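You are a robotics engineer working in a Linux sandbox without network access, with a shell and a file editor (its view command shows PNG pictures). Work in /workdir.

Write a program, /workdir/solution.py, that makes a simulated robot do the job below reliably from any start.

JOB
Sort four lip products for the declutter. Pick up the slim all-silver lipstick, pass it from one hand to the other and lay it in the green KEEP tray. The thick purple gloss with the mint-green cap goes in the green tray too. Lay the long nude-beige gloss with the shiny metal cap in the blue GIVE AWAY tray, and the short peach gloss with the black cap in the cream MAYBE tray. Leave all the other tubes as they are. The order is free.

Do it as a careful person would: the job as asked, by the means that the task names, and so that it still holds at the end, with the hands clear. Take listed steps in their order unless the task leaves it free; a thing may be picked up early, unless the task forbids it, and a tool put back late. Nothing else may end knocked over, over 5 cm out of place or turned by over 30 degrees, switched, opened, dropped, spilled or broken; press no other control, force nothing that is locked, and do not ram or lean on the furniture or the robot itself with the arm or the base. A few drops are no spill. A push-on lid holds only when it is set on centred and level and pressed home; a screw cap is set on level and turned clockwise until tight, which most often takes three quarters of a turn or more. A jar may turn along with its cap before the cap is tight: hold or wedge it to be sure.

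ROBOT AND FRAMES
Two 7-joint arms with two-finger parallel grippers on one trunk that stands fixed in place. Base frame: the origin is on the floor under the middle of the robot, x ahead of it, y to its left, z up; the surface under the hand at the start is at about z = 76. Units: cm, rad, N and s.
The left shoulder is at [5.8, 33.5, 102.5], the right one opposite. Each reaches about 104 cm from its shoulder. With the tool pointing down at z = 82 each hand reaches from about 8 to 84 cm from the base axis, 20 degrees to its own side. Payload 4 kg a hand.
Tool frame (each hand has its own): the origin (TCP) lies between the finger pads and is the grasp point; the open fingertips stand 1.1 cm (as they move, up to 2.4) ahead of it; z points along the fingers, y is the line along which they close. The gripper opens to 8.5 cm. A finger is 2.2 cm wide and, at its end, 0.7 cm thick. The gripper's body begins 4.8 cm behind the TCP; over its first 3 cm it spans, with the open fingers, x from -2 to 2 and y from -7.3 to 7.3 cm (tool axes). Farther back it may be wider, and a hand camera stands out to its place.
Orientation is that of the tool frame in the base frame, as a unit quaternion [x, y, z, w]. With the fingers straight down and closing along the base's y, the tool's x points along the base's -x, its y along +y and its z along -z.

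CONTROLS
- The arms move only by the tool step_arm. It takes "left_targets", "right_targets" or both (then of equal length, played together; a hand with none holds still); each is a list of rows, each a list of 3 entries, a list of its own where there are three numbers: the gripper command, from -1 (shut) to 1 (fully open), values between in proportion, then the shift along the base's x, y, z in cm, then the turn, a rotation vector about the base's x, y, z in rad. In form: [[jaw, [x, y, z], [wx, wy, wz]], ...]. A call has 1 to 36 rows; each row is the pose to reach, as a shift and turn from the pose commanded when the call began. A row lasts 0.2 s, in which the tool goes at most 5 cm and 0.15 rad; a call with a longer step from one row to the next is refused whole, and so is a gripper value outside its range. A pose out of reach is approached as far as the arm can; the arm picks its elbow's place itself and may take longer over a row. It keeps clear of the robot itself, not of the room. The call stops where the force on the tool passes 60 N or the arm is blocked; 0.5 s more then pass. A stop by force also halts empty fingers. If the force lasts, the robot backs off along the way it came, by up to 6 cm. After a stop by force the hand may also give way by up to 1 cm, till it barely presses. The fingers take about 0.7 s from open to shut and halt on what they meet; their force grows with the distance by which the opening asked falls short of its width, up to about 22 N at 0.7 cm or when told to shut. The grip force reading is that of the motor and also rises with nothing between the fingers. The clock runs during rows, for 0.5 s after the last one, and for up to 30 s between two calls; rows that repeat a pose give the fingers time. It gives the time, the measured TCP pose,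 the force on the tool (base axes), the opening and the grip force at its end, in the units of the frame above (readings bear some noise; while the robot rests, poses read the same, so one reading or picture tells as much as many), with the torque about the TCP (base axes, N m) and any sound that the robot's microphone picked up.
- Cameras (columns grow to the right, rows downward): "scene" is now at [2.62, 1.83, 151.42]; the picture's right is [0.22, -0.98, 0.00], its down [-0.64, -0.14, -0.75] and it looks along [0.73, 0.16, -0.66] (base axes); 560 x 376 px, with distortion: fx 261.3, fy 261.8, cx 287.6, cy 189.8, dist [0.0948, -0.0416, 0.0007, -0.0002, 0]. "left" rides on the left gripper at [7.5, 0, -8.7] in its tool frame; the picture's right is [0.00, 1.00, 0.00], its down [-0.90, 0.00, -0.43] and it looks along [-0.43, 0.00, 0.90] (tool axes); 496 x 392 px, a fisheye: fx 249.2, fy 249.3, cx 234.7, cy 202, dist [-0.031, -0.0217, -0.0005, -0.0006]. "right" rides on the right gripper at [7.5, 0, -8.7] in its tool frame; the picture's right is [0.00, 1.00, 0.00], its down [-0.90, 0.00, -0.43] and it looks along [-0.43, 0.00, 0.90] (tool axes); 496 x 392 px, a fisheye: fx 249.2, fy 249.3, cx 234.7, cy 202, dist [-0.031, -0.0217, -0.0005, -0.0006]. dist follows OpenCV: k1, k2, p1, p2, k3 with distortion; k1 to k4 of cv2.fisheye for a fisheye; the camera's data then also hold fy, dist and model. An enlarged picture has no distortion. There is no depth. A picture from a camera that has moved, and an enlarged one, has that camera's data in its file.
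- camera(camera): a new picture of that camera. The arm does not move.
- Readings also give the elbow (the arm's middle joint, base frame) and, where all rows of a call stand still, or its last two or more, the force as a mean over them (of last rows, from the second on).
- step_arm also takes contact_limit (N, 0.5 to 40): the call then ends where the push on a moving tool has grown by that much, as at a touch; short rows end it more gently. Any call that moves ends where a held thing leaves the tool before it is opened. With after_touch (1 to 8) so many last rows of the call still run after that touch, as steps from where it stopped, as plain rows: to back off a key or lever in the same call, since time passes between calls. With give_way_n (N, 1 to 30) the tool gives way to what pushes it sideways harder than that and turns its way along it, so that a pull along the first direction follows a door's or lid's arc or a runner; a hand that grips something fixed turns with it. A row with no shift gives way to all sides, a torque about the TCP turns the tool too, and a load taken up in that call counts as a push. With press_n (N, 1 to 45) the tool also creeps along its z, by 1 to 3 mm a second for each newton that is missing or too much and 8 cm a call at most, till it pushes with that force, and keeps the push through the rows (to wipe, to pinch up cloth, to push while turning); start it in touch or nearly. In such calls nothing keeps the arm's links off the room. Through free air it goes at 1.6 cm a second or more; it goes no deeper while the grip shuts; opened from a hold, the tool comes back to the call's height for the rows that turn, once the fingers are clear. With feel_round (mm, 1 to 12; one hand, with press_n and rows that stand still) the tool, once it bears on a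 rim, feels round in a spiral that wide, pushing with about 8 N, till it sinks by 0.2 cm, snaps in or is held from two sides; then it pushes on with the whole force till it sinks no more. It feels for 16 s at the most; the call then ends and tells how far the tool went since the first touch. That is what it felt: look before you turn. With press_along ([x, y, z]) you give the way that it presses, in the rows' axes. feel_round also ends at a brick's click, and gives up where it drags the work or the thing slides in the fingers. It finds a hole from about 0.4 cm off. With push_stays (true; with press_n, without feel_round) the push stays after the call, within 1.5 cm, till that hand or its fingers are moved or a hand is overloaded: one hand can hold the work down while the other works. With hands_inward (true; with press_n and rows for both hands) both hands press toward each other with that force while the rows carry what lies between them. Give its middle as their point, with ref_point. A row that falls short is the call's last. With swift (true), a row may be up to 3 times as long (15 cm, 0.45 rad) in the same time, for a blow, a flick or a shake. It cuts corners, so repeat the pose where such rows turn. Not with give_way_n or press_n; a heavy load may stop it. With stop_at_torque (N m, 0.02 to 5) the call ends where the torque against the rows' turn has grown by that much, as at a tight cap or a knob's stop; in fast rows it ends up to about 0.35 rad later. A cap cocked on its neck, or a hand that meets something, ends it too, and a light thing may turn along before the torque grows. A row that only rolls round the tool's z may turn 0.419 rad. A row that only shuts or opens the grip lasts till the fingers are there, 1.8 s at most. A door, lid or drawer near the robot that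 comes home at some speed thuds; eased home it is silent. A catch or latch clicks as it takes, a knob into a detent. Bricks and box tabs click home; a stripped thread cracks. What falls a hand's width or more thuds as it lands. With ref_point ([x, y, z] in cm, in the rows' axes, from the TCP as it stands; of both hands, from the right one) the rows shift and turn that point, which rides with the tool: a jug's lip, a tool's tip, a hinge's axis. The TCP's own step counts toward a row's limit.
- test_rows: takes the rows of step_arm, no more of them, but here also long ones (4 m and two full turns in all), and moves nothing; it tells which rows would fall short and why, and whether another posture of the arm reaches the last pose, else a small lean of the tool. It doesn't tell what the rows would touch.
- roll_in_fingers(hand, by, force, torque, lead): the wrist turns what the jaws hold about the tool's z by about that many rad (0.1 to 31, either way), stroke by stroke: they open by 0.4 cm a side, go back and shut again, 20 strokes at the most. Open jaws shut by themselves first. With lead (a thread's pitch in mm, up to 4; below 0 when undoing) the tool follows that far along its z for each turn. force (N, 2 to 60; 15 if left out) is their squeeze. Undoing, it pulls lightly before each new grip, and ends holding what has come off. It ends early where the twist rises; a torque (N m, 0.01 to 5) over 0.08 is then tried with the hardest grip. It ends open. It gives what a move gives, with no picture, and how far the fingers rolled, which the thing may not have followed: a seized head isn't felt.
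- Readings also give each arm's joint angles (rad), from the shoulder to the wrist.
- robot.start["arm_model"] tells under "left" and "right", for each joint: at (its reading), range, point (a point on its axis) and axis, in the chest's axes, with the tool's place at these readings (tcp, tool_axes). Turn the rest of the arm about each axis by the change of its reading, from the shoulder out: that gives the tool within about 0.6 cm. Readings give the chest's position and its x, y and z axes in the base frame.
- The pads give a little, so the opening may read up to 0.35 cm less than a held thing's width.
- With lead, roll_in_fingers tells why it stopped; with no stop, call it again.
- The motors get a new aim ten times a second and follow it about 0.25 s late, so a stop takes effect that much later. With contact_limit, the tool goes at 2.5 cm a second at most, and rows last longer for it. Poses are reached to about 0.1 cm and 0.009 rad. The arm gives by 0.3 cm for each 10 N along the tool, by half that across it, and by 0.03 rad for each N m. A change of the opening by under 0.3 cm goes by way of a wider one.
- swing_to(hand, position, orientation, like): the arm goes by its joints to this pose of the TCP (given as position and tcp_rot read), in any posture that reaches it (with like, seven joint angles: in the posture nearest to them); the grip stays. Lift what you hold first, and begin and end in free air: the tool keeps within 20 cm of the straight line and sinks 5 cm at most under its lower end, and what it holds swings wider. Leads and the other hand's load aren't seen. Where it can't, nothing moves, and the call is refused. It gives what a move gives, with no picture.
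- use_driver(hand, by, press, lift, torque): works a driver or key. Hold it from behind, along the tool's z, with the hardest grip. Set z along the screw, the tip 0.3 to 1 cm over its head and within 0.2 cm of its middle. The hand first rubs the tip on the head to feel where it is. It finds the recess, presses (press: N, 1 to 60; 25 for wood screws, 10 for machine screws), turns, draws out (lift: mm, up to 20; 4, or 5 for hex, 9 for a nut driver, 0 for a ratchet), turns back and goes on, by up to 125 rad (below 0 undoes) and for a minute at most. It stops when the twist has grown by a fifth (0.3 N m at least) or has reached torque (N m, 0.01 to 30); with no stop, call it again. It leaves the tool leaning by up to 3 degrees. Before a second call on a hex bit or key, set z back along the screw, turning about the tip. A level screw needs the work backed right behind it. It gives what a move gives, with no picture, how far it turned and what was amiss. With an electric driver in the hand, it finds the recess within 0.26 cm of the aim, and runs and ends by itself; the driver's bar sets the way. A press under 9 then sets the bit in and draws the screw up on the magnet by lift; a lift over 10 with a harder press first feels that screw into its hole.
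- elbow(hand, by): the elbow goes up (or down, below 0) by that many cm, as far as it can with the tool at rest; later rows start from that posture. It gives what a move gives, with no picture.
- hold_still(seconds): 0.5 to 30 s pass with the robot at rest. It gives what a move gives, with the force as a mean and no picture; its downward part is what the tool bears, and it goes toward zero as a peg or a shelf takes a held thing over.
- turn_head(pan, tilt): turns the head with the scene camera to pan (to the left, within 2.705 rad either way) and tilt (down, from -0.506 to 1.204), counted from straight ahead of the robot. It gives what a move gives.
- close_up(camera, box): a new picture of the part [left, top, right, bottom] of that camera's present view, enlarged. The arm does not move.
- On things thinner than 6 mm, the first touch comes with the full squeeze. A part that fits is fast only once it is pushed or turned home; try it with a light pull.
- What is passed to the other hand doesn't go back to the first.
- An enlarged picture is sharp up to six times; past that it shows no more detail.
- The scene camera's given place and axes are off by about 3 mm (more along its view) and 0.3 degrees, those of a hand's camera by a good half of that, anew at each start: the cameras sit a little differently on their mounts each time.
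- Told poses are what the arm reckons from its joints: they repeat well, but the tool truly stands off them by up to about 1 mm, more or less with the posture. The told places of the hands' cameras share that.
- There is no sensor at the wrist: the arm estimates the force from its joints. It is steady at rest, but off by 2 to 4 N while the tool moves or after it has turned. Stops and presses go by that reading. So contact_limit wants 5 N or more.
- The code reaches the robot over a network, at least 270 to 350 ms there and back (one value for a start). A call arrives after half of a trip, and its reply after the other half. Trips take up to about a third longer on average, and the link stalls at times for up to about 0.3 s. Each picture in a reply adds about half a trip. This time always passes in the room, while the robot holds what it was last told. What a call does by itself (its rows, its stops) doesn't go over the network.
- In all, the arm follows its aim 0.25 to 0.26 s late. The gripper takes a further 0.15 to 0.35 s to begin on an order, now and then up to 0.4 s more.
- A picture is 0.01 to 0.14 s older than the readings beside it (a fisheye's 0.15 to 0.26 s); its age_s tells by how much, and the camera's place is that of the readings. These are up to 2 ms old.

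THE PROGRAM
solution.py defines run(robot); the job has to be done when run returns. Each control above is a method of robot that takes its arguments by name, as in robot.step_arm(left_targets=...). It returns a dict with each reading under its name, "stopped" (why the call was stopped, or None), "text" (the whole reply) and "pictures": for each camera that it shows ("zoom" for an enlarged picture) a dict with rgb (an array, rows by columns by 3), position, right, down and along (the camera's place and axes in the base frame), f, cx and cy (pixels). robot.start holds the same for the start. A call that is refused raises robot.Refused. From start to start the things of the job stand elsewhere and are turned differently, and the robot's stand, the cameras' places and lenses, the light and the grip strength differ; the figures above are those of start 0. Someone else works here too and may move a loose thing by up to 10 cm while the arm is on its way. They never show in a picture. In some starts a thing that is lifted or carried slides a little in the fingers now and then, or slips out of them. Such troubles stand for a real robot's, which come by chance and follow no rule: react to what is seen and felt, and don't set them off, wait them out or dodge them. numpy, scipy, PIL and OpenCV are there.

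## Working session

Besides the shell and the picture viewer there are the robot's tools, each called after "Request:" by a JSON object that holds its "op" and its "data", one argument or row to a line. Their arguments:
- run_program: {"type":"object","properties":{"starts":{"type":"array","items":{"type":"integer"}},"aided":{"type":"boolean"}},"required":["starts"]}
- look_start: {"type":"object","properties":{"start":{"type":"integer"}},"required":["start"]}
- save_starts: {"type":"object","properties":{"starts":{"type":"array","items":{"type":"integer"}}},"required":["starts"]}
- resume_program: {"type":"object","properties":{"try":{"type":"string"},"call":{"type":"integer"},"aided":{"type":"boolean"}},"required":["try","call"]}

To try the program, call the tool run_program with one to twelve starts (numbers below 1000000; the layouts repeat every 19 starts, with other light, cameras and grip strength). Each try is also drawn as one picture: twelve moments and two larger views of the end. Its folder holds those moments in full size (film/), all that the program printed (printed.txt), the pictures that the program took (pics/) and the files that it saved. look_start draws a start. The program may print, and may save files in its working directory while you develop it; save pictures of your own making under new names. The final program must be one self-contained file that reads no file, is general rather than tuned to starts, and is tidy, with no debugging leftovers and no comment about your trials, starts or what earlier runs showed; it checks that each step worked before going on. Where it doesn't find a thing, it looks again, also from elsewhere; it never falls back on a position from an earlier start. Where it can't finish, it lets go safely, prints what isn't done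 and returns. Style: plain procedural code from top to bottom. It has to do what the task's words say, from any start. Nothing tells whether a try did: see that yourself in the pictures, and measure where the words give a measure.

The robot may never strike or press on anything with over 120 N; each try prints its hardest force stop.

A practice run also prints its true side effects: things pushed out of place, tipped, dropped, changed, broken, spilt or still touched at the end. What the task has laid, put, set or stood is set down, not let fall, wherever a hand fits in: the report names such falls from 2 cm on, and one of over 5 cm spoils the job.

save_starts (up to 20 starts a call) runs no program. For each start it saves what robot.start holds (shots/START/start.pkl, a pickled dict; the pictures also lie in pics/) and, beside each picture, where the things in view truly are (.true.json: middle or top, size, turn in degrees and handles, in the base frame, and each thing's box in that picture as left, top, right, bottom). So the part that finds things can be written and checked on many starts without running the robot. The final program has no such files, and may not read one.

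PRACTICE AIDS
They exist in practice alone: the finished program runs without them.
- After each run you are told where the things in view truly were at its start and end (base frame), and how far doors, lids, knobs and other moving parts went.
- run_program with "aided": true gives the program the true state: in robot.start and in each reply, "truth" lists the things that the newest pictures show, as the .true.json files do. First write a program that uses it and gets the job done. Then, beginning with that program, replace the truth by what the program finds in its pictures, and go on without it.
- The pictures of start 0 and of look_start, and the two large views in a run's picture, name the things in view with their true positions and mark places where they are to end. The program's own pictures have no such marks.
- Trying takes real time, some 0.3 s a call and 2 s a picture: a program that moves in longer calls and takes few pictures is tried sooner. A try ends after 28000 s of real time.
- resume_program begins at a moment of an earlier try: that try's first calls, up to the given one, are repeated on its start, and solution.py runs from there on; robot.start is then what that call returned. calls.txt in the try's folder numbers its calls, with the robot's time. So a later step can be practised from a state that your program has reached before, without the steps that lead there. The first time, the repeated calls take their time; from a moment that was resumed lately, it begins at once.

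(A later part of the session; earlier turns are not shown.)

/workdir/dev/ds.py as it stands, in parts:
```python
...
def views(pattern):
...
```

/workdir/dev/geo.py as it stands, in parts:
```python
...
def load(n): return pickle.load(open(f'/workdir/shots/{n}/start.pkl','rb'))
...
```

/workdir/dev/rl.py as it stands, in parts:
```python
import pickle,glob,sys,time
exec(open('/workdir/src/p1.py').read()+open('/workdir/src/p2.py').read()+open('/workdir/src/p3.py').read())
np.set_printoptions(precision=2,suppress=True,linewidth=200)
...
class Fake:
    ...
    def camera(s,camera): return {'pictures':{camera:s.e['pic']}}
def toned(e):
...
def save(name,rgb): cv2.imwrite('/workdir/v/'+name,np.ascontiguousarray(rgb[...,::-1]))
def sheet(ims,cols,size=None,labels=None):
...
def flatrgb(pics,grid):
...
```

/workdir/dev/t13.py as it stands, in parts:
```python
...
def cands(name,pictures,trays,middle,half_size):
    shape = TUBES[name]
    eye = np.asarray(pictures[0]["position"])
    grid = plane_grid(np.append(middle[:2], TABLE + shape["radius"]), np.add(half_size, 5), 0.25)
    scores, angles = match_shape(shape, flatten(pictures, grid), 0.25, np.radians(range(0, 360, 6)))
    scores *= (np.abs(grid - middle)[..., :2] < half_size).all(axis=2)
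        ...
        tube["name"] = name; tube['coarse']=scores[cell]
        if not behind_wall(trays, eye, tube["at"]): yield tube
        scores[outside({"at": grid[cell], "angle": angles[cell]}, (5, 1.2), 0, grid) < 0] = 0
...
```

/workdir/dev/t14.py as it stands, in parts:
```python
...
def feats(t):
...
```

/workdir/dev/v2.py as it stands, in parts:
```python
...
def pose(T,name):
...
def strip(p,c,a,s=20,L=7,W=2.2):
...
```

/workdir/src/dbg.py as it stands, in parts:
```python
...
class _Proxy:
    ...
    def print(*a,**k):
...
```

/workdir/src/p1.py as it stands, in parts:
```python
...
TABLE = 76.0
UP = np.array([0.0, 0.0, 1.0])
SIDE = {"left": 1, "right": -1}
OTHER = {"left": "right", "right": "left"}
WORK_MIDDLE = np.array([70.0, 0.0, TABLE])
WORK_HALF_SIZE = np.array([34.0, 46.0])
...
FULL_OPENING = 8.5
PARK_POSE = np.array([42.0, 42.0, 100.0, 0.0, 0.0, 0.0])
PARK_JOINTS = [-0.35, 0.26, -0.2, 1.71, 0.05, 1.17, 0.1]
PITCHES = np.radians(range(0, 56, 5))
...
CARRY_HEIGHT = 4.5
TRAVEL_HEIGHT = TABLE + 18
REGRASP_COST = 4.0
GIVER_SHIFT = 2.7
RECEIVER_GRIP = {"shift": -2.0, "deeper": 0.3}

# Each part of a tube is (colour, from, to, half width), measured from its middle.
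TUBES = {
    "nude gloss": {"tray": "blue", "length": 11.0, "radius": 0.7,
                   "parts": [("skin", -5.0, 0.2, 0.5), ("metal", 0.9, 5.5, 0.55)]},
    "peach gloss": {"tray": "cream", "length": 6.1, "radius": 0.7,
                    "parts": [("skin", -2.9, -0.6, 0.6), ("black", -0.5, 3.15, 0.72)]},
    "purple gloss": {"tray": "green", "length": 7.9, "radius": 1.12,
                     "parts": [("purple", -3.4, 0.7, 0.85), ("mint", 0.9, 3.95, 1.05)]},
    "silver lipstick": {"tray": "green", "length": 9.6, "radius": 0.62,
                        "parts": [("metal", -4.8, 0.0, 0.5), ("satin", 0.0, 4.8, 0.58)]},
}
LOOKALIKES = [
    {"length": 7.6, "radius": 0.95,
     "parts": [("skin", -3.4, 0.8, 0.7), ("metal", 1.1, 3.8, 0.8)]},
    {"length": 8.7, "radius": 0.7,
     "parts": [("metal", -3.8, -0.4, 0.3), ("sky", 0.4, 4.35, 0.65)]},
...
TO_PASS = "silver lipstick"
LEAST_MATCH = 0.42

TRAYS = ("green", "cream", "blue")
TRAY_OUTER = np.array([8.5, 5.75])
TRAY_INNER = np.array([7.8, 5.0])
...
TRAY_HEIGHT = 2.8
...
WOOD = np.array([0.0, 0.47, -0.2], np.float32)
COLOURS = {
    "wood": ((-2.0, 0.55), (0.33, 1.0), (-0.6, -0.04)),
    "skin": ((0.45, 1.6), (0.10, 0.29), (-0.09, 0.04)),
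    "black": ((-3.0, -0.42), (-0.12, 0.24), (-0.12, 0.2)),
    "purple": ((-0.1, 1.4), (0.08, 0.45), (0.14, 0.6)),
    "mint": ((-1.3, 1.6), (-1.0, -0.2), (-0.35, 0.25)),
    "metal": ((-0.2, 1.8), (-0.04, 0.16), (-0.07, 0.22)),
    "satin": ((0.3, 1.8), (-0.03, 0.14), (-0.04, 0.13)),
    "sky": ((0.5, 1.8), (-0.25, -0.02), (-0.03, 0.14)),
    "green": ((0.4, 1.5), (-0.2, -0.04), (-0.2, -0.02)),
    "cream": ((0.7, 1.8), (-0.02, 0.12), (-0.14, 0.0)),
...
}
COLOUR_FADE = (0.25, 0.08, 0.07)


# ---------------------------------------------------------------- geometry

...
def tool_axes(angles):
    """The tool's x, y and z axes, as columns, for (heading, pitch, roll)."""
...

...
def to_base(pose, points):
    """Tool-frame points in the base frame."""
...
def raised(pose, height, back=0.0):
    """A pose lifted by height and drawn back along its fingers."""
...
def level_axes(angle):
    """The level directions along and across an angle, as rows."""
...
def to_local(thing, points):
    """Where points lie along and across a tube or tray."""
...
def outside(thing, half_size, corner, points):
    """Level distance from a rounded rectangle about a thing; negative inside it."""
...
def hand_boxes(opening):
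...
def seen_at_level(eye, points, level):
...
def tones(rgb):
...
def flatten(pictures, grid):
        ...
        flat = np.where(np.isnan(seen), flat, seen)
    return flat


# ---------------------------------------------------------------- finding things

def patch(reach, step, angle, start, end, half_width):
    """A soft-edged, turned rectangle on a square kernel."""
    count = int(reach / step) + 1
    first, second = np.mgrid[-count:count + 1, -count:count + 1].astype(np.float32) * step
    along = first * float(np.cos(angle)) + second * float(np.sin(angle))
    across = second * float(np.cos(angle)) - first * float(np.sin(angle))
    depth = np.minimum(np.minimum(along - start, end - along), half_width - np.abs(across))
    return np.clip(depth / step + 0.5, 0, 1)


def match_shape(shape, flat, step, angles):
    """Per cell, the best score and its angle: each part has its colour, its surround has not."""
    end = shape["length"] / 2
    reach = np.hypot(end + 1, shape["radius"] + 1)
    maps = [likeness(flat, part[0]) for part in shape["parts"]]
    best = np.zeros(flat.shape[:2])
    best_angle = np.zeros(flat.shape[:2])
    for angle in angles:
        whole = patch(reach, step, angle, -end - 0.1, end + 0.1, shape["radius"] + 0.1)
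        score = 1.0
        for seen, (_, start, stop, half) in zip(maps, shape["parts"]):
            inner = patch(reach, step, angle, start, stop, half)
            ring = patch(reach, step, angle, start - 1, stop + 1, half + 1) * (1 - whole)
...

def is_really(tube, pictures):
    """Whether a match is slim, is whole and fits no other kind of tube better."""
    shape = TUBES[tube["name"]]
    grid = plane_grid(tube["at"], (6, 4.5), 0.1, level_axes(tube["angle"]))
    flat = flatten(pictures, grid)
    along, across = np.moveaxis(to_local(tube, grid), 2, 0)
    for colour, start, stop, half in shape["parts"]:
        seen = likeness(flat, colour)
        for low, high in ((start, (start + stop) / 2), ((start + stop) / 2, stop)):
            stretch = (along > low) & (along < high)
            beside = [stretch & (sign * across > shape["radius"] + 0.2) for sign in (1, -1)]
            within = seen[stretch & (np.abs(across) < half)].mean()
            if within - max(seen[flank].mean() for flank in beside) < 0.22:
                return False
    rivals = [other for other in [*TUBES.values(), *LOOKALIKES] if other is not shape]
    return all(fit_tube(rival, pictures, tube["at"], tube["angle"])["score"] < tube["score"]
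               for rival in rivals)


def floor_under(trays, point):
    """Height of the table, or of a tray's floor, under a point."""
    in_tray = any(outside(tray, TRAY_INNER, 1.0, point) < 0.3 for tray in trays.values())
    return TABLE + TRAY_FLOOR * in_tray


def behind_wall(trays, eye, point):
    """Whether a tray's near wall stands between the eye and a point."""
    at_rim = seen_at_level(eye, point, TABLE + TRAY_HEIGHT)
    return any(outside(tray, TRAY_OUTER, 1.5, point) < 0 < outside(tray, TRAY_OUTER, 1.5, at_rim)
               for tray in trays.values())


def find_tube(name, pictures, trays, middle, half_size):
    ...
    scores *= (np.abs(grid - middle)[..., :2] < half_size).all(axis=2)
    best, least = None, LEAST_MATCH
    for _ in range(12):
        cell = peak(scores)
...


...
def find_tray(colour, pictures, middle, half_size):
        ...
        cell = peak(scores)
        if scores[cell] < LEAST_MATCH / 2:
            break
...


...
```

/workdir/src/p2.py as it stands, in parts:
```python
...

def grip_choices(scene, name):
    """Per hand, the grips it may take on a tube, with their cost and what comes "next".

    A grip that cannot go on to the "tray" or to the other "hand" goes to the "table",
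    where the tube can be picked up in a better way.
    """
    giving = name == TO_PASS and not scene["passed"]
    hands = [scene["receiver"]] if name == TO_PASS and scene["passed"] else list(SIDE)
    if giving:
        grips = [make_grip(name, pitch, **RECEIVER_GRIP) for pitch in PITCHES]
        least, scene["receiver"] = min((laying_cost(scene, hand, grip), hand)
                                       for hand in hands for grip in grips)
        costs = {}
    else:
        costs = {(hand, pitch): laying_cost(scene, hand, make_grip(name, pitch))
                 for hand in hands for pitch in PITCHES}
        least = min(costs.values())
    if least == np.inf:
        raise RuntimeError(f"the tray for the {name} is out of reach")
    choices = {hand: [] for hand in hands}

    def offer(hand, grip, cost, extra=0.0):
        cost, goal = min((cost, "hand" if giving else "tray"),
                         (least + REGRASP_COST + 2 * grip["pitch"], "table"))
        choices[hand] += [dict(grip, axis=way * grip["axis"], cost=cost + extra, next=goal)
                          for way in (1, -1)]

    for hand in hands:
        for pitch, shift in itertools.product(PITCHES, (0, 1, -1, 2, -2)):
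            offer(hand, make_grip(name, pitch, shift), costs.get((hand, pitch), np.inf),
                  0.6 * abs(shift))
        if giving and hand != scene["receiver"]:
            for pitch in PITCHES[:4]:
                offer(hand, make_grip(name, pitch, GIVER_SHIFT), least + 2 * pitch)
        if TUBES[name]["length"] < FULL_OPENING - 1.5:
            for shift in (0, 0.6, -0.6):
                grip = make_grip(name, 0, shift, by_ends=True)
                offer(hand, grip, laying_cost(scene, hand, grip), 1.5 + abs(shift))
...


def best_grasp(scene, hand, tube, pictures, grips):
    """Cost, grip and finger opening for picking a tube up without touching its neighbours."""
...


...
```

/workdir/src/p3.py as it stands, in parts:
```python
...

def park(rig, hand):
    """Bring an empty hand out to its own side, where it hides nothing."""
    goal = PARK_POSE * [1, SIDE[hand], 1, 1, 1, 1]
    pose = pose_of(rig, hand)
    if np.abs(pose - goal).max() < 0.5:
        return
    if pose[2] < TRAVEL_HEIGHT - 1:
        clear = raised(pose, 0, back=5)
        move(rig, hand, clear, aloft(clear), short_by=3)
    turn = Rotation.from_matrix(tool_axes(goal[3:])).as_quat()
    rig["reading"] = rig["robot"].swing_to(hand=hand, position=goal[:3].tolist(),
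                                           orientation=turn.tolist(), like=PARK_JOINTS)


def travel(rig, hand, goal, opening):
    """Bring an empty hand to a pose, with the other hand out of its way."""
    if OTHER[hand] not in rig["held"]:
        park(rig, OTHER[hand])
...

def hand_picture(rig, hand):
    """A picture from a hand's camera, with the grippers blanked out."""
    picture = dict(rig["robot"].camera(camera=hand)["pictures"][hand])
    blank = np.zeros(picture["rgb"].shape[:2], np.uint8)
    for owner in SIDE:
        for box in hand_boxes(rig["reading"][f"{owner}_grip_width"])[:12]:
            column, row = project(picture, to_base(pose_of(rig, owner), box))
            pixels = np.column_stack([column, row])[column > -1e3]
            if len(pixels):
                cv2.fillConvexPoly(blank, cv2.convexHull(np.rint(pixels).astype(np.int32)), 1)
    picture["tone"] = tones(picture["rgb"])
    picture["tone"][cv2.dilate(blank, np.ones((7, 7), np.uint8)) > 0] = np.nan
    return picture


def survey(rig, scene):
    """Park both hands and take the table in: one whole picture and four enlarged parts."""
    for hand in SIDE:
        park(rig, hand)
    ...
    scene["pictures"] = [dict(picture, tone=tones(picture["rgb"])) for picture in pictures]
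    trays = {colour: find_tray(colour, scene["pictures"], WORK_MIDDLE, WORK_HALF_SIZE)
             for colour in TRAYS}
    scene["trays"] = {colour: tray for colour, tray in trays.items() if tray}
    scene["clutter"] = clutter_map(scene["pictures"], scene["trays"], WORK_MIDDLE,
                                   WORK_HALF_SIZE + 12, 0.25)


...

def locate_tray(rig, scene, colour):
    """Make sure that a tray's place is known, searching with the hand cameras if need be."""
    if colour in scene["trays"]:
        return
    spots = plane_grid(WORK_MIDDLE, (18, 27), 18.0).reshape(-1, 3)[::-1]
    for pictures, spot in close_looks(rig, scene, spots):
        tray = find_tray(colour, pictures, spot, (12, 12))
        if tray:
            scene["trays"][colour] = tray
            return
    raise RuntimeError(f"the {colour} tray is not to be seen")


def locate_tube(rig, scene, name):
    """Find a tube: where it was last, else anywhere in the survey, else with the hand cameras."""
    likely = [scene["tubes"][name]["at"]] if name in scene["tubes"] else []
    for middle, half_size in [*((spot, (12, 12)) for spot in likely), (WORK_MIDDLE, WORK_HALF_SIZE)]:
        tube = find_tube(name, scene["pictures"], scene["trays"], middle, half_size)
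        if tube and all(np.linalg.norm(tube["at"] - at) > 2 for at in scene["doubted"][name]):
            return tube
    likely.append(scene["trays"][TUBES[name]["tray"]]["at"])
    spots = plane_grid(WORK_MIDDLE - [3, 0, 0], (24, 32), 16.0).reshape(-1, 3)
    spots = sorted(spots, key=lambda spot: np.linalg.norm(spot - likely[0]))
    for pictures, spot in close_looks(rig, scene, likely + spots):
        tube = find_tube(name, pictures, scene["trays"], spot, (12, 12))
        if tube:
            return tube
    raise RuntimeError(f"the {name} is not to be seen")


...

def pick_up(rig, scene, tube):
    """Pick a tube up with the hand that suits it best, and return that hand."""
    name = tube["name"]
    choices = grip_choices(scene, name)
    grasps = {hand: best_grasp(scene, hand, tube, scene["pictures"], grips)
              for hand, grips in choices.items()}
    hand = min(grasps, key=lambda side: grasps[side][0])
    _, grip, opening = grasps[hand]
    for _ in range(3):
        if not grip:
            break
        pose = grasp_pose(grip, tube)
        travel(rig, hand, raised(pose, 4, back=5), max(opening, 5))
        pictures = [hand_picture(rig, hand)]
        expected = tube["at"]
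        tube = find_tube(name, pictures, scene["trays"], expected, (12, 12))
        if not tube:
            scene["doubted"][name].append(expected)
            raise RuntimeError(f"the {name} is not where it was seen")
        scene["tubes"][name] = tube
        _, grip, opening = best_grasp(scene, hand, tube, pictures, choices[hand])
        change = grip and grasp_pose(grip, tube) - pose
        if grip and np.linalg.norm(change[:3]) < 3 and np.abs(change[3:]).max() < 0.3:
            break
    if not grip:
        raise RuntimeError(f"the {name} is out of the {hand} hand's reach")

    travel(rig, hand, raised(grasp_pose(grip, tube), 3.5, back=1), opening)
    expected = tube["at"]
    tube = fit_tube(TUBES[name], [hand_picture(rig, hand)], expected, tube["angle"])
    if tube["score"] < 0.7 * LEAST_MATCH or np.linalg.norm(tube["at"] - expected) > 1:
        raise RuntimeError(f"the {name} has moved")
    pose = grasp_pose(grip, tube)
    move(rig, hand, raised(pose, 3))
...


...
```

```bash
cd /workdir/dev && cat > t15.py <<'E'
from t14 import *
import warnings; warnings.simplefilter('ignore')
rows={}
for r in R:
    for t in r['c']:
        intray=floor_under(r['trays'],t['at'])>76.1
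        f=feats(t); f=[f[0],f[7],f[8],f[9],f[2]-f[3],f[5]-f[6],f[2],f[5],f[2]-f[5],f[4]-f[1]]
        if r['k'] in('nude','silver') and f[0]>.55 and f[1]>.3 and f[2]<.35 and (t['what']!=r['k'] or t is max((u for u in r['c'] if u['what']==r['k']),key=lambda u:u['score'])):
            rows.setdefault((r['k'],'tray' if intray else 'table',t['what'],'S' if r['tag']=='survey' else 'H'),[]).append(f)
            if t['what']=='?': print(r['d'],r['n'],r['k'],t['at'],np.array(f[:4]))
print('score slim woodin beyond warm1 warm2 rg1 rg2 drg dL')
for k,v in sorted(rows.items()):
    v=np.array(v); print(*k,len(v)); print('   ',np.nanmin(v,0)); 
    if len(v)>1: print('   ',np.nanmax(v,0))
E
python t15.py
```

```text
010_start7 4 silver [79.29 35.29 77.02] [0.74 0.6  0.04 1.  ]
010_start7 21 silver [79.73 35.88 77.02] [0.74 0.62 0.09 0.77]
010_start7 44 silver [79.68 35.82 77.02] [0.73 0.63 0.16 0.73]
010_start7 67 silver [79.69 35.86 77.02] [0.73 0.56 0.15 0.86]
010_start7 91 silver [79.57 35.76 77.02] [0.74 0.51 0.11 0.94]
010_start7 124 silver [79.62 35.83 77.02] [0.75 0.54 0.12 0.74]
score slim woodin beyond warm1 warm2 rg1 rg2 drg dL
nude table clear H 1
    [ 0.58  0.47  0.23  0.    0.25 -0.05  0.19 -0.04  0.23  0.66]
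nude table nude H 28
    [ 0.73  0.58  0.    0.    0.16 -0.05  0.12  0.02  0.07 -0.3 ]
    [0.86 0.81 0.12 0.21 0.33 0.07 0.26 0.08 0.21 0.07]
nude table nude S 35
    [ 0.83  0.7   0.    0.    0.16 -0.04  0.17  0.01  0.14 -0.56]
    [0.98 0.96 0.04 0.   0.35 0.15 0.26 0.1  0.2  0.01]
nude table silver H 19
    [ 0.6   0.34  0.    0.   -0.01 -0.07  0.06  0.01  0.03  0.03]
    [0.75 0.59 0.34 0.   0.13 0.06 0.11 0.05 0.08 0.34]
nude table silver S 1
    [ 0.63  0.39  0.34  0.    0.08 -0.04  0.07 -0.01  0.08  0.31]
nude tray nude H 11
    [ 0.8   0.56  0.    0.    0.19 -0.    0.18  0.03  0.1  -0.27]
    [0.94 0.88 0.19 0.48 0.3  0.12 0.25 0.1  0.21 0.21]
nude tray nude S 44
    [ 0.61  0.3   0.    0.    0.17 -0.29  0.19 -0.01  0.14 -0.49]
    [0.95 0.92 0.04 0.03 0.23 0.01 0.21 0.05 0.21 0.1 ]
silver table clear H 1
    [ 0.59  0.34  0.1   0.    0.08 -0.07  0.07 -0.05  0.12  0.29]
silver table nude H 1
    [ 0.62  0.59  0.    0.72  0.15  0.07  0.12  0.06  0.06 -0.06]
silver table nude S 14
    [ 0.65  0.37  0.    0.74 -0.02 -0.02  0.03  0.03 -0.14 -0.14]
    [0.75 0.7  0.26 1.   0.18 0.15 0.17 0.17 0.14 0.62]
silver table silver H 55
    [ 0.71  0.47  0.    0.   -0.03 -0.06  0.02 -0.   -0.05 -0.23]
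    [0.88 0.88 0.04 0.47 0.15 0.13 0.11 0.09 0.07 0.39]
silver table silver S 75
    [ 0.81  0.72  0.    0.   -0.06 -0.16  0.   -0.06  0.04  0.15]
    [0.96 0.94 0.   0.   0.11 0.09 0.08 0.04 0.11 0.5 ]
silver tray ? S 6
    [ 0.73  0.51  0.04  0.73  0.05  0.05  0.03  0.03 -0.01  0.01]
    [ 0.75  0.63  0.16  1.    0.06  0.06  0.03  0.04 -0.    0.1 ]
silver tray nude H 3
    [ 0.6   0.41  0.    0.4   0.05 -0.    0.03  0.03 -0.16 -0.17]
    [0.63 0.52 0.18 0.78 0.23 0.23 0.22 0.2  0.19 0.24]
silver tray nude S 15
    [ 0.55  0.39  0.    0.04 -0.17 -0.02  0.01  0.02 -0.19  0.06]
    [0.63 0.51 0.   0.21 0.17 0.18 0.18 0.2  0.17 0.35]
silver tray silver H 7
    [ 0.73  0.57  0.    0.   -0.01 -0.06  0.01 -0.01 -0.04 -0.25]
    [0.86 0.8  0.32 0.37 0.1  0.04 0.08 0.04 0.07 0.34]
silver tray silver S 1
    [ 0.63  0.41  0.    0.   -0.14 -0.15 -0.04 -0.06  0.02 -0.01]
```

```bash
cd /workdir/dev && cat > t16.py <<'E'
from t14 import *
import warnings; warnings.simplefilter('ignore')
rows={}
for r in R:
    for t in r['c']:
        f=feats(t)
        if r['k']=='nude' and f[0]>.6 and f[7]>.3 and f[8]<.35:
            rows.setdefault((t['what'],'S' if r['tag']=='survey' else 'H'),[]).append([f[0],f[2]-f[3],f[2]-f[3]-f[5]+f[6],f[2]-f[5],2*f[2]-f[3]-f[5]+.5*f[6]])
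for k,v in sorted(rows.items()):
    v=np.array(v); print(*k,len(v)); print(np.percentile(v,[0,5,50,95,100],axis=0))
for r in R:
    if r['vis'] and (r['tag']=='survey' or r['off']<6) and not any(t['what']==r['k'] and t['score']>.42 for t in r['c']): print('miss',r['d'],r['n'],r['tag'],r['k'],r['tp'][0],[(t['what'],round(t['score'],2)) for t in r['c']][:4])
E
python t16.py
```

```text
nude H 39
[[0.73 0.16 0.11 0.07 0.23]
 [0.75 0.21 0.15 0.12 0.37]
 [0.82 0.26 0.25 0.18 0.46]
 [0.92 0.31 0.29 0.2  0.52]
 [0.94 0.33 0.31 0.21 0.54]]
nude S 79
[[0.61 0.16 0.17 0.14 0.32]
 [0.62 0.16 0.18 0.14 0.32]
 [0.93 0.19 0.25 0.19 0.46]
 [0.96 0.34 0.49 0.21 0.55]
 [0.98 0.35 0.49 0.21 0.56]]
silver H 17
[[ 0.6  -0.01  0.03  0.03  0.1 ]
 [ 0.6   0.01  0.04  0.03  0.11]
 [ 0.64  0.07  0.08  0.07  0.15]
 [ 0.75  0.12  0.11  0.08  0.18]
 [ 0.75  0.13  0.12  0.08  0.21]]
silver S 1
[[0.63 0.08 0.11 0.08 0.17]
 [0.63 0.08 0.11 0.08 0.17]
 [0.63 0.08 0.11 0.08 0.17]
 [0.63 0.08 0.11 0.08 0.17]
 [0.63 0.08 0.11 0.08 0.17]]
miss 008_start0 211 survey silver [77.38 20.54 77.  ] [('nude', np.float64(0.7)), ('pearl', np.float64(0.66)), ('?', np.float64(0.57)), ('?', np.float64(0.62))]
miss 008_start0 216 survey silver [77.38 20.54 77.  ] [('nude', np.float64(0.7)), ('pearl', np.float64(0.66)), ('?', np.float64(0.57)), ('?', np.float64(0.61))]
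miss 009_start0 106 survey silver [77.38 20.94 77.  ] [('pearl', np.float64(0.66)), ('?', np.float64(0.58)), ('?', np.float64(0.61)), ('?', np.float64(0.53))]
miss 009_start21 109 survey silver [79.99 22.27 77.  ] [('pearl', np.float64(0.63)), ('?', np.float64(0.61)), ('?', np.float64(0.53)), ('?', np.float64(0.54))]
miss 010_start11 127 survey silver [85.34 20.44 77.  ] [('pearl', np.float64(0.66)), ('?', np.float64(0.57)), ('nude', np.float64(0.57)), ('?', np.float64(0.53))]
miss 010_start13 147 survey silver [93.53 23.26 77.  ] [('nude', np.float64(0.63)), ('pearl', np.float64(0.63)), ('?', np.float64(0.53)), ('?', np.float64(0.52))]
miss 010_start3 117 survey silver [82.54 24.49 77.  ] [('pearl', np.float64(0.63)), ('?', np.float64(0.6)), ('?', np.float64(0.57)), ('?', np.float64(0.51))]
miss 010_start5 105 survey silver [76.58 24.44 77.  ] [('?', np.float64(0.62)), ('pearl', np.float64(0.63)), ('nude', np.float64(0.6)), ('?', np.float64(0.53))]
miss 010_start7 124 survey silver [84.55 34.3  77.  ] [('?', np.float64(0.75)), ('pearl', np.float64(0.65)), ('nude', np.float64(0.59)), ('?', np.float64(0.56))]
```

```bash
cd /workdir/dev && cat > t17.py <<'E'
from t12 import *
COLOURS['satin']=((0.45, 1.8), (-0.03, 0.14), (-0.04, 0.13))
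ims=[];lab=[]
for d,n,tag,es,T in views('0[01][09]*'):
    if not tag.startswith('pass_over'): continue
    e=es[0]; rig={'reading':e['r']}; giver=OTHER[e['cam']]; pose=pose_of(rig,giver); A=tool_axes(pose[3:]); pics=[toned(e)]
    import re
    line=[l for l in open(f'/workdir/runs/{d}/log.txt') if ' grasp '+giver in l and int(l[1:].split()[0])<n][-1]
    mid,ax=[np.array(s.split(),float) for s in re.findall(r'mid\[(.*?)\] ax\[(.*?)\]',line)[0]]
    axes=np.array([ax,np.cross([0,1,0],ax)])@A.T; at=to_base(pose,mid)
    m,turn,sc=fit_in_plane(TUBES[TO_PASS],pics,at,axes,(2.5,2.5),range(-36,37,2))
    print(d,n,(m-at)@axes.T,np.degrees(turn),round(sc,2))
    g=plane_grid(at,(8,5),.05,axes); im=flatrgb(pics,g).copy()
    a=axes[0]*np.cos(turn)+axes[1]*np.sin(turn)
    for s in (-4.8,0,4.8):
        q=((m+s*a-at)@axes.T+(8,5))/.05; cv2.circle(im,(int(q[1]),int(q[0])),2,(0,255,0),-1)
    ims.append(im); lab.append(d[4:]+' '+str(n))
save('a.png',sheet(ims,6,None,lab))
E
python t17.py
```

```text
010_start1 90 [ 0.22 -0.85] 20.0 0.32
010_start1 121 [2.3  1.88] 24.000000000000004 0.19
010_start10 125 [-2.47  0.12] 2.0 0.26
010_start11 110 [-1.6   0.04] 2.0 0.33
010_start12 115 [0.14 0.28] 4.0 0.34
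010_start13 129 [-2.12 -0.04] 4.0 0.32
010_start3 100 [0.22 0.28] 0.0 0.33
010_start5 88 [0.38 0.12] 0.0 0.34
010_start7 107 [-0.02  0.28] 4.0 0.3
```

View /workdir/v/a.png

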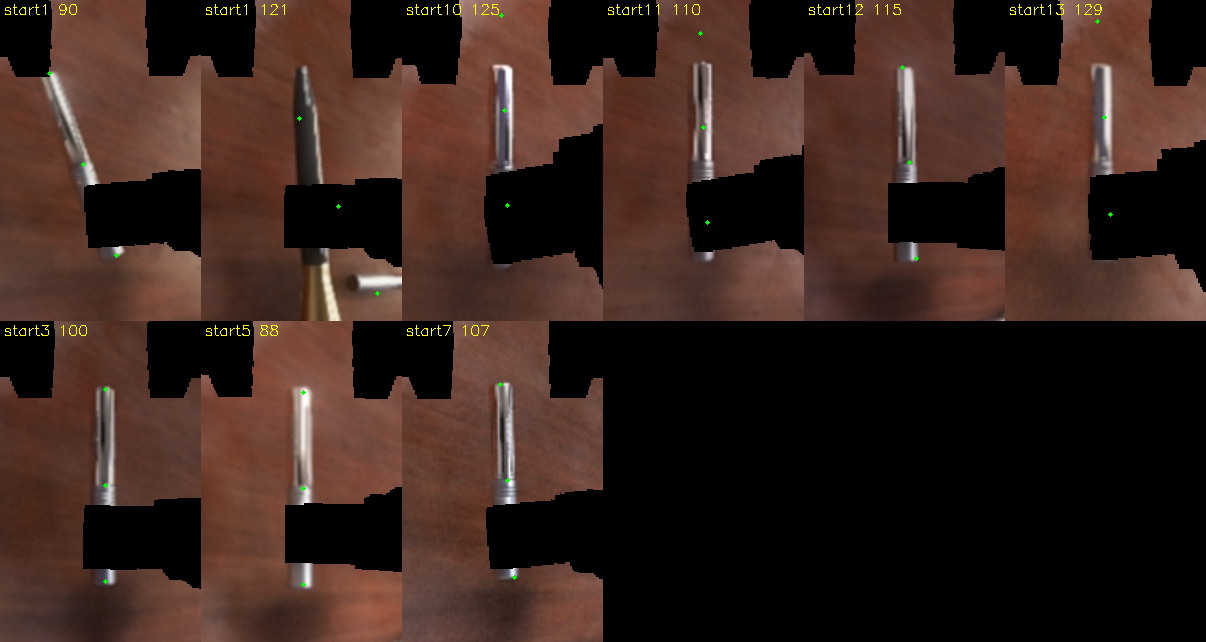

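```bash
cd /workdir && cp -r src src_010 && python - <<'E'
import re
def sub(path,old,new):
    s=open(path).read(); assert s.count(old)==1,(path,old[:60],s.count(old)); open(path,'w').write(s.replace(old,new))
def fn(path,name,new):
    s=open(path).read(); m=re.search(r'^def '+name+r'\(.*?(?=^def |^# ---|\Z)',s,re.S|re.M); tail=re.search(r'\n*\Z',m.group(0)).group(0)
    open(path,'w').write(s[:m.start()]+(new.strip('\n')+tail if new else '')+s[m.end():])
open('dev/ed.py','w').write('''import re
def sub(path,old,new):
    s=open(path).read(); assert s.count(old)==1,(path,old[:60],s.count(old)); open(path,'w').write(s.replace(old,new))
def fn(path,name,new):
    s=open(path).read(); m=re.search(r'^def '+name+r'\\(.*?(?=^def |^# ---|\\Z)',s,re.S|re.M); tail=re.search(r'\\n*\\Z',m.group(0)).group(0)
    open(path,'w').write(s[:m.start()]+(new.strip('\\n')+tail if new else '')+s[m.end():])
P1,P2,P3,DBG=['/workdir/src/'+n+'.py' for n in('p1','p2','p3','dbg')]
''')
P1,P2,P3,DBG=['/workdir/src/'+n+'.py' for n in('p1','p2','p3','dbg')]
s=open(P1).read(); a=s.index('# Each part of a tube'); b=s.index('TRAYS = (')
open(P1,'w').write(s[:a]+'''# Each part of a tube is (colour, from, to, half width), measured from its middle.
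# "least" is the lowest score of a match that counts as that tube.
TUBES = {
    "nude gloss": {"tray": "blue", "length": 11.0, "radius": 0.7, "least": 0.62,
                   "parts": [("beige", -5.0, 0.2, 0.5), ("metal", 0.9, 5.5, 0.55)]},
    "peach gloss": {"tray": "cream", "length": 6.1, "radius": 0.7, "least": 0.42,
                    "parts": [("peach", -2.9, -0.6, 0.6), ("black", -0.5, 3.15, 0.72)]},
    "purple gloss": {"tray": "green", "length": 7.9, "radius": 1.12, "least": 0.42,
                     "parts": [("purple", -3.4, 0.7, 0.85), ("mint", 0.9, 3.95, 1.05)]},
    "silver lipstick": {"tray": "green", "length": 9.6, "radius": 0.62, "least": 0.63,
                        "parts": [("metal", -4.8, 0.0, 0.5), ("satin", 0.0, 4.8, 0.58)]},
}
TO_PASS = "silver lipstick"

'''+s[b:])
sub(P1,'''    "skin": ((0.45, 1.6), (0.10, 0.29), (-0.09, 0.04)),
''','''    "beige": ((0.45, 1.6), (0.10, 0.29), (-0.10, 0.04)),
    "peach": ((0.5, 1.6), (0.07, 0.29), (-0.09, 0.05)),
''')
sub(P1,'"satin": ((0.3, 1.8)','"satin": ((0.45, 1.8)')
sub(P1,'''    "sky": ((0.5, 1.8), (-0.25, -0.02), (-0.03, 0.14)),
''','')
sub(P1,'''    return flat


# ---''','''    return flat


def silhouette(picture, points):
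    """Which pixels of a picture the convex body around the points covers."""
    column, row = project(picture, points)
    pixels = np.rint(np.column_stack([column, row])[column > -1e3]).astype(np.int32)
    covered = np.zeros(picture["rgb"].shape[:2], np.uint8)
    if len(pixels):
        cv2.fillConvexPoly(covered, cv2.convexHull(pixels), 1)
    return cv2.dilate(covered, np.ones((7, 7), np.uint8)) > 0


def without_trays(picture, trays):
    """The picture with each tray's own colour turned to wood, so that what lies in it shows."""
    tone = picture["tone"].copy()
    not_wood = (likeness(tone, "wood") < 0.5) & ~np.isnan(tone[..., 0])
    for tray in trays.values():
        foot = plane_grid(tray["at"], TRAY_OUTER, 0.5, level_axes(tray["angle"])).reshape(-1, 3)
        covered = not_wood & silhouette(picture, np.vstack([foot, foot + TRAY_HEIGHT * UP]))
        if covered.any():
            apart = (tone - np.median(tone[covered], axis=0)) / TRAY_SPREAD
            tone[covered & (np.linalg.norm(apart, axis=2) < 1)] = WOOD
    return dict(picture, tone=tone)


# ---''')
sub(P1,'COLOUR_FADE = (0.25, 0.08, 0.07)\n','COLOUR_FADE = (0.25, 0.08, 0.07)\nTRAY_SPREAD = (1.2, 0.075, 0.075)\nLEAST_BEIGE_WARMTH = 0.115\n')
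fn(P1,'is_really','''
def is_really(tube, pictures):
    """Whether a match is slim, has its colours from end to end, and ends there."""
    shape = TUBES[tube["name"]]
    grid = plane_grid(tube["at"], (8, 4.5), 0.1, level_axes(tube["angle"]))
    flat = flatten(pictures, grid)
    along, across = np.moveaxis(to_local(tube, grid), 2, 0)
    flanks = [sign * across > shape["radius"] + 0.2 for sign in (1, -1)]
    core = np.abs(across) < 0.35
    for way, (colour, start, stop, half) in zip((-1, 1), shape["parts"]):
        seen = likeness(flat, colour)
        for middle in (0.75 * start + 0.25 * stop, 0.25 * start + 0.75 * stop):
            stretch = np.abs(along - middle) < (stop - start) / 4
            within = seen[stretch & (np.abs(across) < half)].mean()
            if within - max(seen[stretch & flank].mean() for flank in flanks) < 0.25:
                return False
        tip = core & (np.abs(way * along - max(-start, stop) + 0.6) < 0.4)
        beyond = core & (np.abs(way * along - shape["length"] / 2 - 1.2) < 0.5)
        goes_on = np.maximum(seen, likeness(flat, "beige"))[beyond].mean() > 0.5
        if goes_on or likeness(flat, "wood")[tip].mean() > 0.4:
            return False
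        _, red, blue = np.nanmedian(flat[core & (along > start) & (along < stop)], axis=0)
        if colour == "beige" and red - blue < LEAST_BEIGE_WARMTH:
            return False
    return True
''')
sub(P1,'''    shape = TUBES[name]
    eye = np.asarray(pictures[0]["position"])
    grid = plane_grid(np.append(middle[:2], TABLE + shape["radius"])''','''    shape = TUBES[name]
    pictures = [without_trays(picture, trays) for picture in pictures]
    eye = np.asarray(pictures[0]["position"])
    grid = plane_grid(np.append(middle[:2], TABLE + shape["radius"])''')
sub(P1,'None, LEAST_MATCH\n','None, shape["least"]\n')
sub(P1,'LEAST_MATCH / 2','0.2')
E
cd dev && cat > t18.py <<'E'
from ds import *
import ds, rl
import warnings; warnings.simplefilter('ignore')
R=pickle.load(open('cands.pkl','rb'))
from collections import Counter
cnt=Counter()
for r in R:
    ok=[]
    for t in r['c']:
        rl.flatten=lambda p,g:t['flat'].astype('f4')
        if t['score']>TUBES[t['name']]['least']-.08 and rl.is_really(t,None):
            if t['what']!=r['k']: print('FP',r['d'],r['n'],r['tag'][:10],r['k'],t['what'],t['at'],round(t['score'],2))
            elif t['score']>TUBES[t['name']]['least']: ok.append(t)
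    if r['vis'] and (r['tag']=='survey' or r['off']<6):
        cnt[bool(ok)]+=1
        if not ok: print('miss',r['d'],r['n'],r['tag'][:10],r['k'],r['tp'][0],[round(float(t['score']),2) for t in r['c'] if t['what']==r['k']])
print(cnt)
E
python t18.py
```

```text
miss 008_start0 211 survey silver [77.38 20.54 77.  ] []
miss 008_start0 216 survey silver [77.38 20.54 77.  ] []
miss 009_start0 106 survey silver [77.38 20.94 77.  ] []
miss 009_start21 109 survey silver [79.99 22.27 77.  ] []
FP 010_start10 4 survey silver ? [ 88.33 -44.4   76.62] 0.56
FP 010_start10 27 survey silver ? [ 88.33 -44.4   76.62] 0.56
FP 010_start10 70 survey silver ? [ 88.33 -44.4   76.62] 0.56
FP 010_start10 86 survey silver ? [ 88.33 -44.4   76.62] 0.56
FP 010_start10 109 survey silver ? [ 88.33 -44.4   76.62] 0.56
FP 010_start10 143 survey silver ? [ 88.33 -44.4   76.62] 0.56
miss 010_start10 143 survey silver [95.42 18.28 77.  ] [0.44]
FP 010_start11 24 lay_in_tra silver nude [ 85.45 -28.43  77.02] 0.63
FP 010_start11 27 survey silver nude [ 86.4  -29.15  77.02] 0.58
FP 010_start11 47 survey silver nude [ 86.51 -29.13  77.02] 0.55
FP 010_start11 70 survey silver nude [ 86.51 -29.13  77.02] 0.57
FP 010_start11 94 survey silver nude [ 86.4  -29.15  77.02] 0.57
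FP 010_start11 127 survey silver nude [ 86.4  -29.15  77.02] 0.57
miss 010_start11 127 survey silver [85.34 20.44 77.  ] []
FP 010_start13 47 survey silver nude [ 83.2  -25.55  77.02] 0.62
FP 010_start13 70 survey silver nude [ 83.2  -25.55  77.02] 0.63
FP 010_start13 76 pick_up<ad silver clear [ 65.15 -22.14  76.62] 0.59
FP 010_start13 90 survey silver nude [ 82.82 -26.06  77.02] 0.63
FP 010_start13 113 survey silver nude [ 83.2  -25.55  77.02] 0.63
FP 010_start13 147 survey silver nude [ 83.2  -25.55  77.02] 0.63
miss 010_start13 147 survey silver [93.53 23.26 77.  ] []
FP 010_start3 12 pick_up<ad nude silver [62.64 -7.64 76.7 ] 0.64
FP 010_start3 24 lay_in_tra silver nude [ 84.22 -32.09  77.02] 0.63
miss 010_start3 73 survey nude [ 84.83 -32.17  77.1 ] [0.61]
miss 010_start3 82 survey nude [ 84.83 -32.17  77.1 ] [0.61]
miss 010_start3 117 survey nude [ 84.83 -32.17  77.1 ] [0.61]
miss 010_start3 117 survey silver [82.54 24.49 77.  ] []
FP 010_start5 24 lay_in_tra silver nude [ 84.24 -20.3   77.02] 0.56
FP 010_start5 27 survey silver nude [ 85.31 -20.1   77.02] 0.58
FP 010_start5 50 survey silver nude [ 85.31 -20.1   77.02] 0.59
FP 010_start5 73 survey silver nude [ 85.31 -20.1   77.02] 0.58
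FP 010_start5 105 survey silver nude [ 85.31 -20.1   77.02] 0.6
miss 010_start5 105 survey silver [76.58 24.44 77.  ] []
FP 010_start7 4 survey silver ? [79.29 35.29 77.02] 0.74
FP 010_start7 21 survey silver ? [79.73 35.88 77.02] 0.74
FP 010_start7 44 survey silver ? [79.68 35.82 77.02] 0.73
FP 010_start7 67 survey silver ? [79.69 35.86 77.02] 0.73
FP 010_start7 74 pick_up<ad nude clear [ 60.83 -11.11  76.7 ] 0.58
FP 010_start7 91 survey silver ? [79.57 35.76 77.02] 0.74
FP 010_start7 124 survey silver ? [79.62 35.83 77.02] 0.75
FP 010_start7 124 survey silver nude [ 79.74 -25.29  77.02] 0.59
miss 010_start7 124 survey silver [84.55 34.3  77.  ] []
FP 4_10 0 survey silver ? [ 88.33 -44.4   76.62] 0.56
Counter({True: 497, False: 13})
```

```bash
cd /workdir/dev && python - <<'E'
from ed import *
sub(P1,'"least": 0.62','"least": 0.65'); sub(P1,'"least": 0.63','"least": 0.65')
sub(P1,'''        goes_on = np.maximum(seen, likeness(flat, "beige"))[beyond].mean() > 0.5
        if goes_on or likeness(flat, "wood")[tip].mean() > 0.4:
''','''        if light[beyond].mean() > 0.5 or wood[tip].mean() > 0.4:
''')
sub(P1,'''    core = np.abs(across) < 0.35
''','''    core = np.abs(across) < 0.35
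    wood = likeness(flat, "wood")
    light = np.maximum(likeness(flat, "metal"), likeness(flat, "beige"))
''')
fn(P1,'behind_wall','''
def behind_wall(trays, eye, point):
    """Whether a tray's near wall stands between the eye and a point."""
    at_rim = seen_at_level(eye, point, TABLE + TRAY_HEIGHT)
    return any(outside(tray, TRAY_OUTER, 1.5, point) < 0 < outside(tray, TRAY_INNER, 1.0, at_rim)
               for tray in trays.values())
''')

fn(P2,'grip_choices','''
def grip_choices(scene, name):
    """The grips that may be taken on a tube, each with its "hand", its "cost" and what is "next".

    A grip that cannot go on to the "tray" or to the other "hand" goes to the "table",
    where the tube can be picked up in a better way.
    """
    giving = name == TO_PASS and not scene["passed"]
    hands = [scene["receiver"]] if name == TO_PASS and scene["passed"] else list(SIDE)
    style = RECEIVER_GRIP if giving else {}
    costs = {(hand, pitch): laying_cost(scene, hand, make_grip(name, pitch, **style))
             for hand in hands for pitch in PITCHES}
    least = min(costs.values())
    if least == np.inf:
        raise RuntimeError(f"the tray for the {name} is out of reach")
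    if giving:
        scene["receiver"], costs = min(costs, key=costs.get)[0], {}
    offers = []
    for hand in hands:
        for pitch, shift in itertools.product(PITCHES, (0, 1, -1, 2, -2)):
            cost = costs.get((hand, pitch), np.inf)
            offers.append((hand, make_grip(name, pitch, shift), cost, 0.6 * abs(shift)))
        if giving and hand != scene["receiver"]:
            for pitch in PITCHES[:4]:
                offers.append((hand, make_grip(name, pitch, GIVER_SHIFT), least + 2 * pitch, 0))
        if TUBES[name]["length"] < FULL_OPENING - 1.5:
            for shift in (0, 0.6, -0.6):
                grip = make_grip(name, 0, shift, by_ends=True)
                offers.append((hand, grip, laying_cost(scene, hand, grip), 1.5 + abs(shift)))
    choices = []
    for hand, grip, cost, extra in offers:
        cost, goal = min((cost, "hand" if giving else "tray"),
                         (least + REGRASP_COST + 2 * grip["pitch"], "table"))
        choices += [dict(grip, hand=hand, axis=way * grip["axis"], cost=cost + extra, next=goal)
                    for way in (1, -1)]
    return choices
''')
fn(P2,'best_grasp','''
def best_grasp(scene, tube, pictures, grips, at_hand=None):
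    """The grip, with the fingers' "opening", that picks a tube up and spares its neighbours."""
    near = clutter_map(pictures, scene["trays"], tube["at"], (10, 10), 0.1, without=tube)
    best = {"cost": np.inf}
    for grip, gap in itertools.product(grips, (1.2, 0.7, 0.4)):
        pose = grasp_pose(grip, tube)
        opening = min(grip["width"] + 2 * gap, FULL_OPENING)
        cost = grip["cost"] + strain(grip["hand"], pose[:3] + 4 * UP, pose[3:]) + crowding(gap)
        cost += CHANGE_HANDS_COST * (grip["hand"] != at_hand)
        if cost < best["cost"]:
            points = to_base(pose, np.vstack(hand_boxes(opening) + hand_boxes(grip["width"])))
            low = points[points[:, 2] < TABLE + 1.6]
            cost += crowding(room_for(scene, tube["name"], points))
            cost += crowding(clutter_distance(near, low).min())
            if cost < best["cost"]:
                best = dict(grip, cost=cost, opening=opening)
    if best["cost"] == np.inf:
        raise RuntimeError(f"the {tube['name']} is out of reach")
    return best
''')
sub(P1,'REGRASP_COST = 4.0\n','REGRASP_COST = 4.0\nCHANGE_HANDS_COST = 2.0\n')
sub(P1,'TO_PASS = "silver lipstick"\n','TO_PASS = "silver lipstick"\nFREE_END = dict(TUBES[TO_PASS], parts=[("metal", -4.8, 0.8, 0.5)])\nTRIES = 6\n')

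fn(P3,'park','''
def park(rig, hand):
    """Bring an empty hand out to its own side, where it hides nothing."""
    goal = PARK_POSE * [1, SIDE[hand], 1, 1, 1, 1]
    pose = pose_of(rig, hand)
    if np.abs(pose - goal).max() < 0.5:
        return
    if pose[2] < TRAVEL_HEIGHT - 1:
        clear = raised(pose, 0, back=5)
        move(rig, hand, clear, aloft(clear), short_by=3)
    turn = Rotation.from_matrix(tool_axes(goal[3:])).as_quat()
    try:
        rig["reading"] = rig["robot"].swing_to(hand=hand, position=goal[:3].tolist(),
                                               orientation=turn.tolist(), like=PARK_JOINTS)
    except rig["robot"].Refused:
        move(rig, hand, goal, short_by=10)
''')
fn(P3,'hand_picture','''
def hand_picture(rig, hand):
    """A picture from a hand's camera, with the grippers blanked out."""
    picture = rig["robot"].camera(camera=hand)["pictures"][hand]
    tone = tones(picture["rgb"])
    for owner in SIDE:
        for box in hand_boxes(rig["reading"][f"{owner}_grip_width"])[:12]:
            tone[silhouette(picture, to_base(pose_of(rig, owner), box))] = np.nan
    return dict(picture, tone=tone)


def note_tray(scene, colour, tray):
    """Note where a tray stands now; the tubes that lie in it have gone with it."""
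    for name in scene["done"]:
        if TUBES[name]["tray"] == colour:
            scene["tubes"][name]["at"] += tray["at"] - scene["trays"].get(colour, tray)["at"]
    scene["trays"][colour] = tray
''')
sub(P3,'''    trays = {colour: find_tray(colour, scene["pictures"], WORK_MIDDLE, WORK_HALF_SIZE)
             for colour in TRAYS}
    scene["trays"] = {colour: tray for colour, tray in trays.items() if tray}
''','''    for colour in TRAYS:
        tray = find_tray(colour, scene["pictures"], WORK_MIDDLE, WORK_HALF_SIZE)
        if tray:
            note_tray(scene, colour, tray)
''')
fn(P3,'locate_tray','''
def locate_tray(rig, scene, colour):
    """Make sure that a tray's place is known, searching with the hand cameras if need be."""
    if colour in scene["trays"]:
        return
    spots = plane_grid(WORK_MIDDLE, (18, 27), 18.0).reshape(-1, 3)[::-1]
    for pictures, spot in close_looks(rig, scene, spots):
        tray = find_tray(colour, pictures, spot, (12, 12))
        if tray:
            note_tray(scene, colour, tray)
            return
    raise RuntimeError(f"the {colour} tray is not to be seen")


def inspect_tray(scene, colour, pictures):
    """Measure a tray in a close picture, and return the sorted tubes that are seen in it."""
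    last = scene["trays"][colour]
    tray = fit_tray(last, pictures) or find_tray(colour, pictures, last["at"], (11, 11))
    if not tray:
        del scene["trays"][colour]
        raise RuntimeError(f"the {colour} tray is not where it was seen")
    note_tray(scene, colour, tray)
    seen = {name: find_tube(name, pictures, scene["trays"], tray["at"], (6, 6))
            for name in scene["done"] if TUBES[name]["tray"] == colour}
    seen = {name: tube for name, tube in seen.items() if tube and lies_in(tray, tube)}
    scene["tubes"].update(seen)
    return seen
''')
fn(P3,'locate_tube','''
def locate_tube(rig, scene, name):
    """Find a tube in the survey, or else with the hand cameras, the likeliest places first."""
    tube = find_tube(name, scene["pictures"], scene["trays"], WORK_MIDDLE, WORK_HALF_SIZE)
    if tube and all(np.linalg.norm(tube["at"] - at) > 2 for at in scene["doubted"][name]):
        return tube
    last = scene["tubes"][name]["at"] if name in scene["tubes"] else WORK_MIDDLE
    spots = plane_grid(WORK_MIDDLE - [3, 0, 0], (24, 32), 16.0).reshape(-1, 3)
    spots = sorted(spots, key=lambda spot: np.linalg.norm(spot - last))
    trays = [tray["at"] for tray in scene["trays"].values()]
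    for pictures, spot in close_looks(rig, scene, [last, *trays, *spots]):
        tube = find_tube(name, pictures, scene["trays"], spot, (11, 11))
        if tube:
            return tube
    raise RuntimeError(f"the {name} is not to be seen")
''')
fn(P3,'pick_up','''
def pick_up(rig, scene, tube):
    """Pick a tube up with the hand that suits it best, and return that hand."""
    name = tube["name"]
    choices = grip_choices(scene, name)
    grip = best_grasp(scene, tube, scene["pictures"], choices)
    for _ in range(3):
        hand, pose, expected = grip["hand"], grasp_pose(grip, tube), tube["at"]
        travel(rig, hand, raised(pose, 4, back=5), max(grip["opening"], 5))
        pictures = [hand_picture(rig, hand)]
        tube = find_tube(name, pictures, scene["trays"], expected, (12, 12))
        if not tube:
            scene["doubted"][name].append(expected)
            raise RuntimeError(f"the {name} is not where it was seen")
        scene["tubes"][name] = tube
        grip = best_grasp(scene, tube, pictures, choices, at_hand=hand)
        change = np.abs(grasp_pose(grip, tube) - pose)
        if grip["hand"] == hand and change[:3].max() < 2.5 and change[3:].max() < 0.3:
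            break

    hand, expected = grip["hand"], tube["at"]
    travel(rig, hand, raised(grasp_pose(grip, tube), 3.5, back=1), grip["opening"])
    picture = without_trays(hand_picture(rig, hand), scene["trays"])
    tube = fit_tube(TUBES[name], [picture], expected, tube["angle"])
    if tube["score"] < 0.3 or np.linalg.norm(tube["at"] - expected) > 1:
        raise RuntimeError(f"the {name} has moved")
    pose = grasp_pose(grip, tube)
    move(rig, hand, raised(pose, 3))
    move(rig, hand, pose, short_by=0.3, contact_limit=10)
    close_on(rig, hand, grip)
    move(rig, hand, raised(pose, TABLE + CARRY_HEIGHT - tube["at"][2]))
    return hand
''')
E
```

```text
(no output)
```

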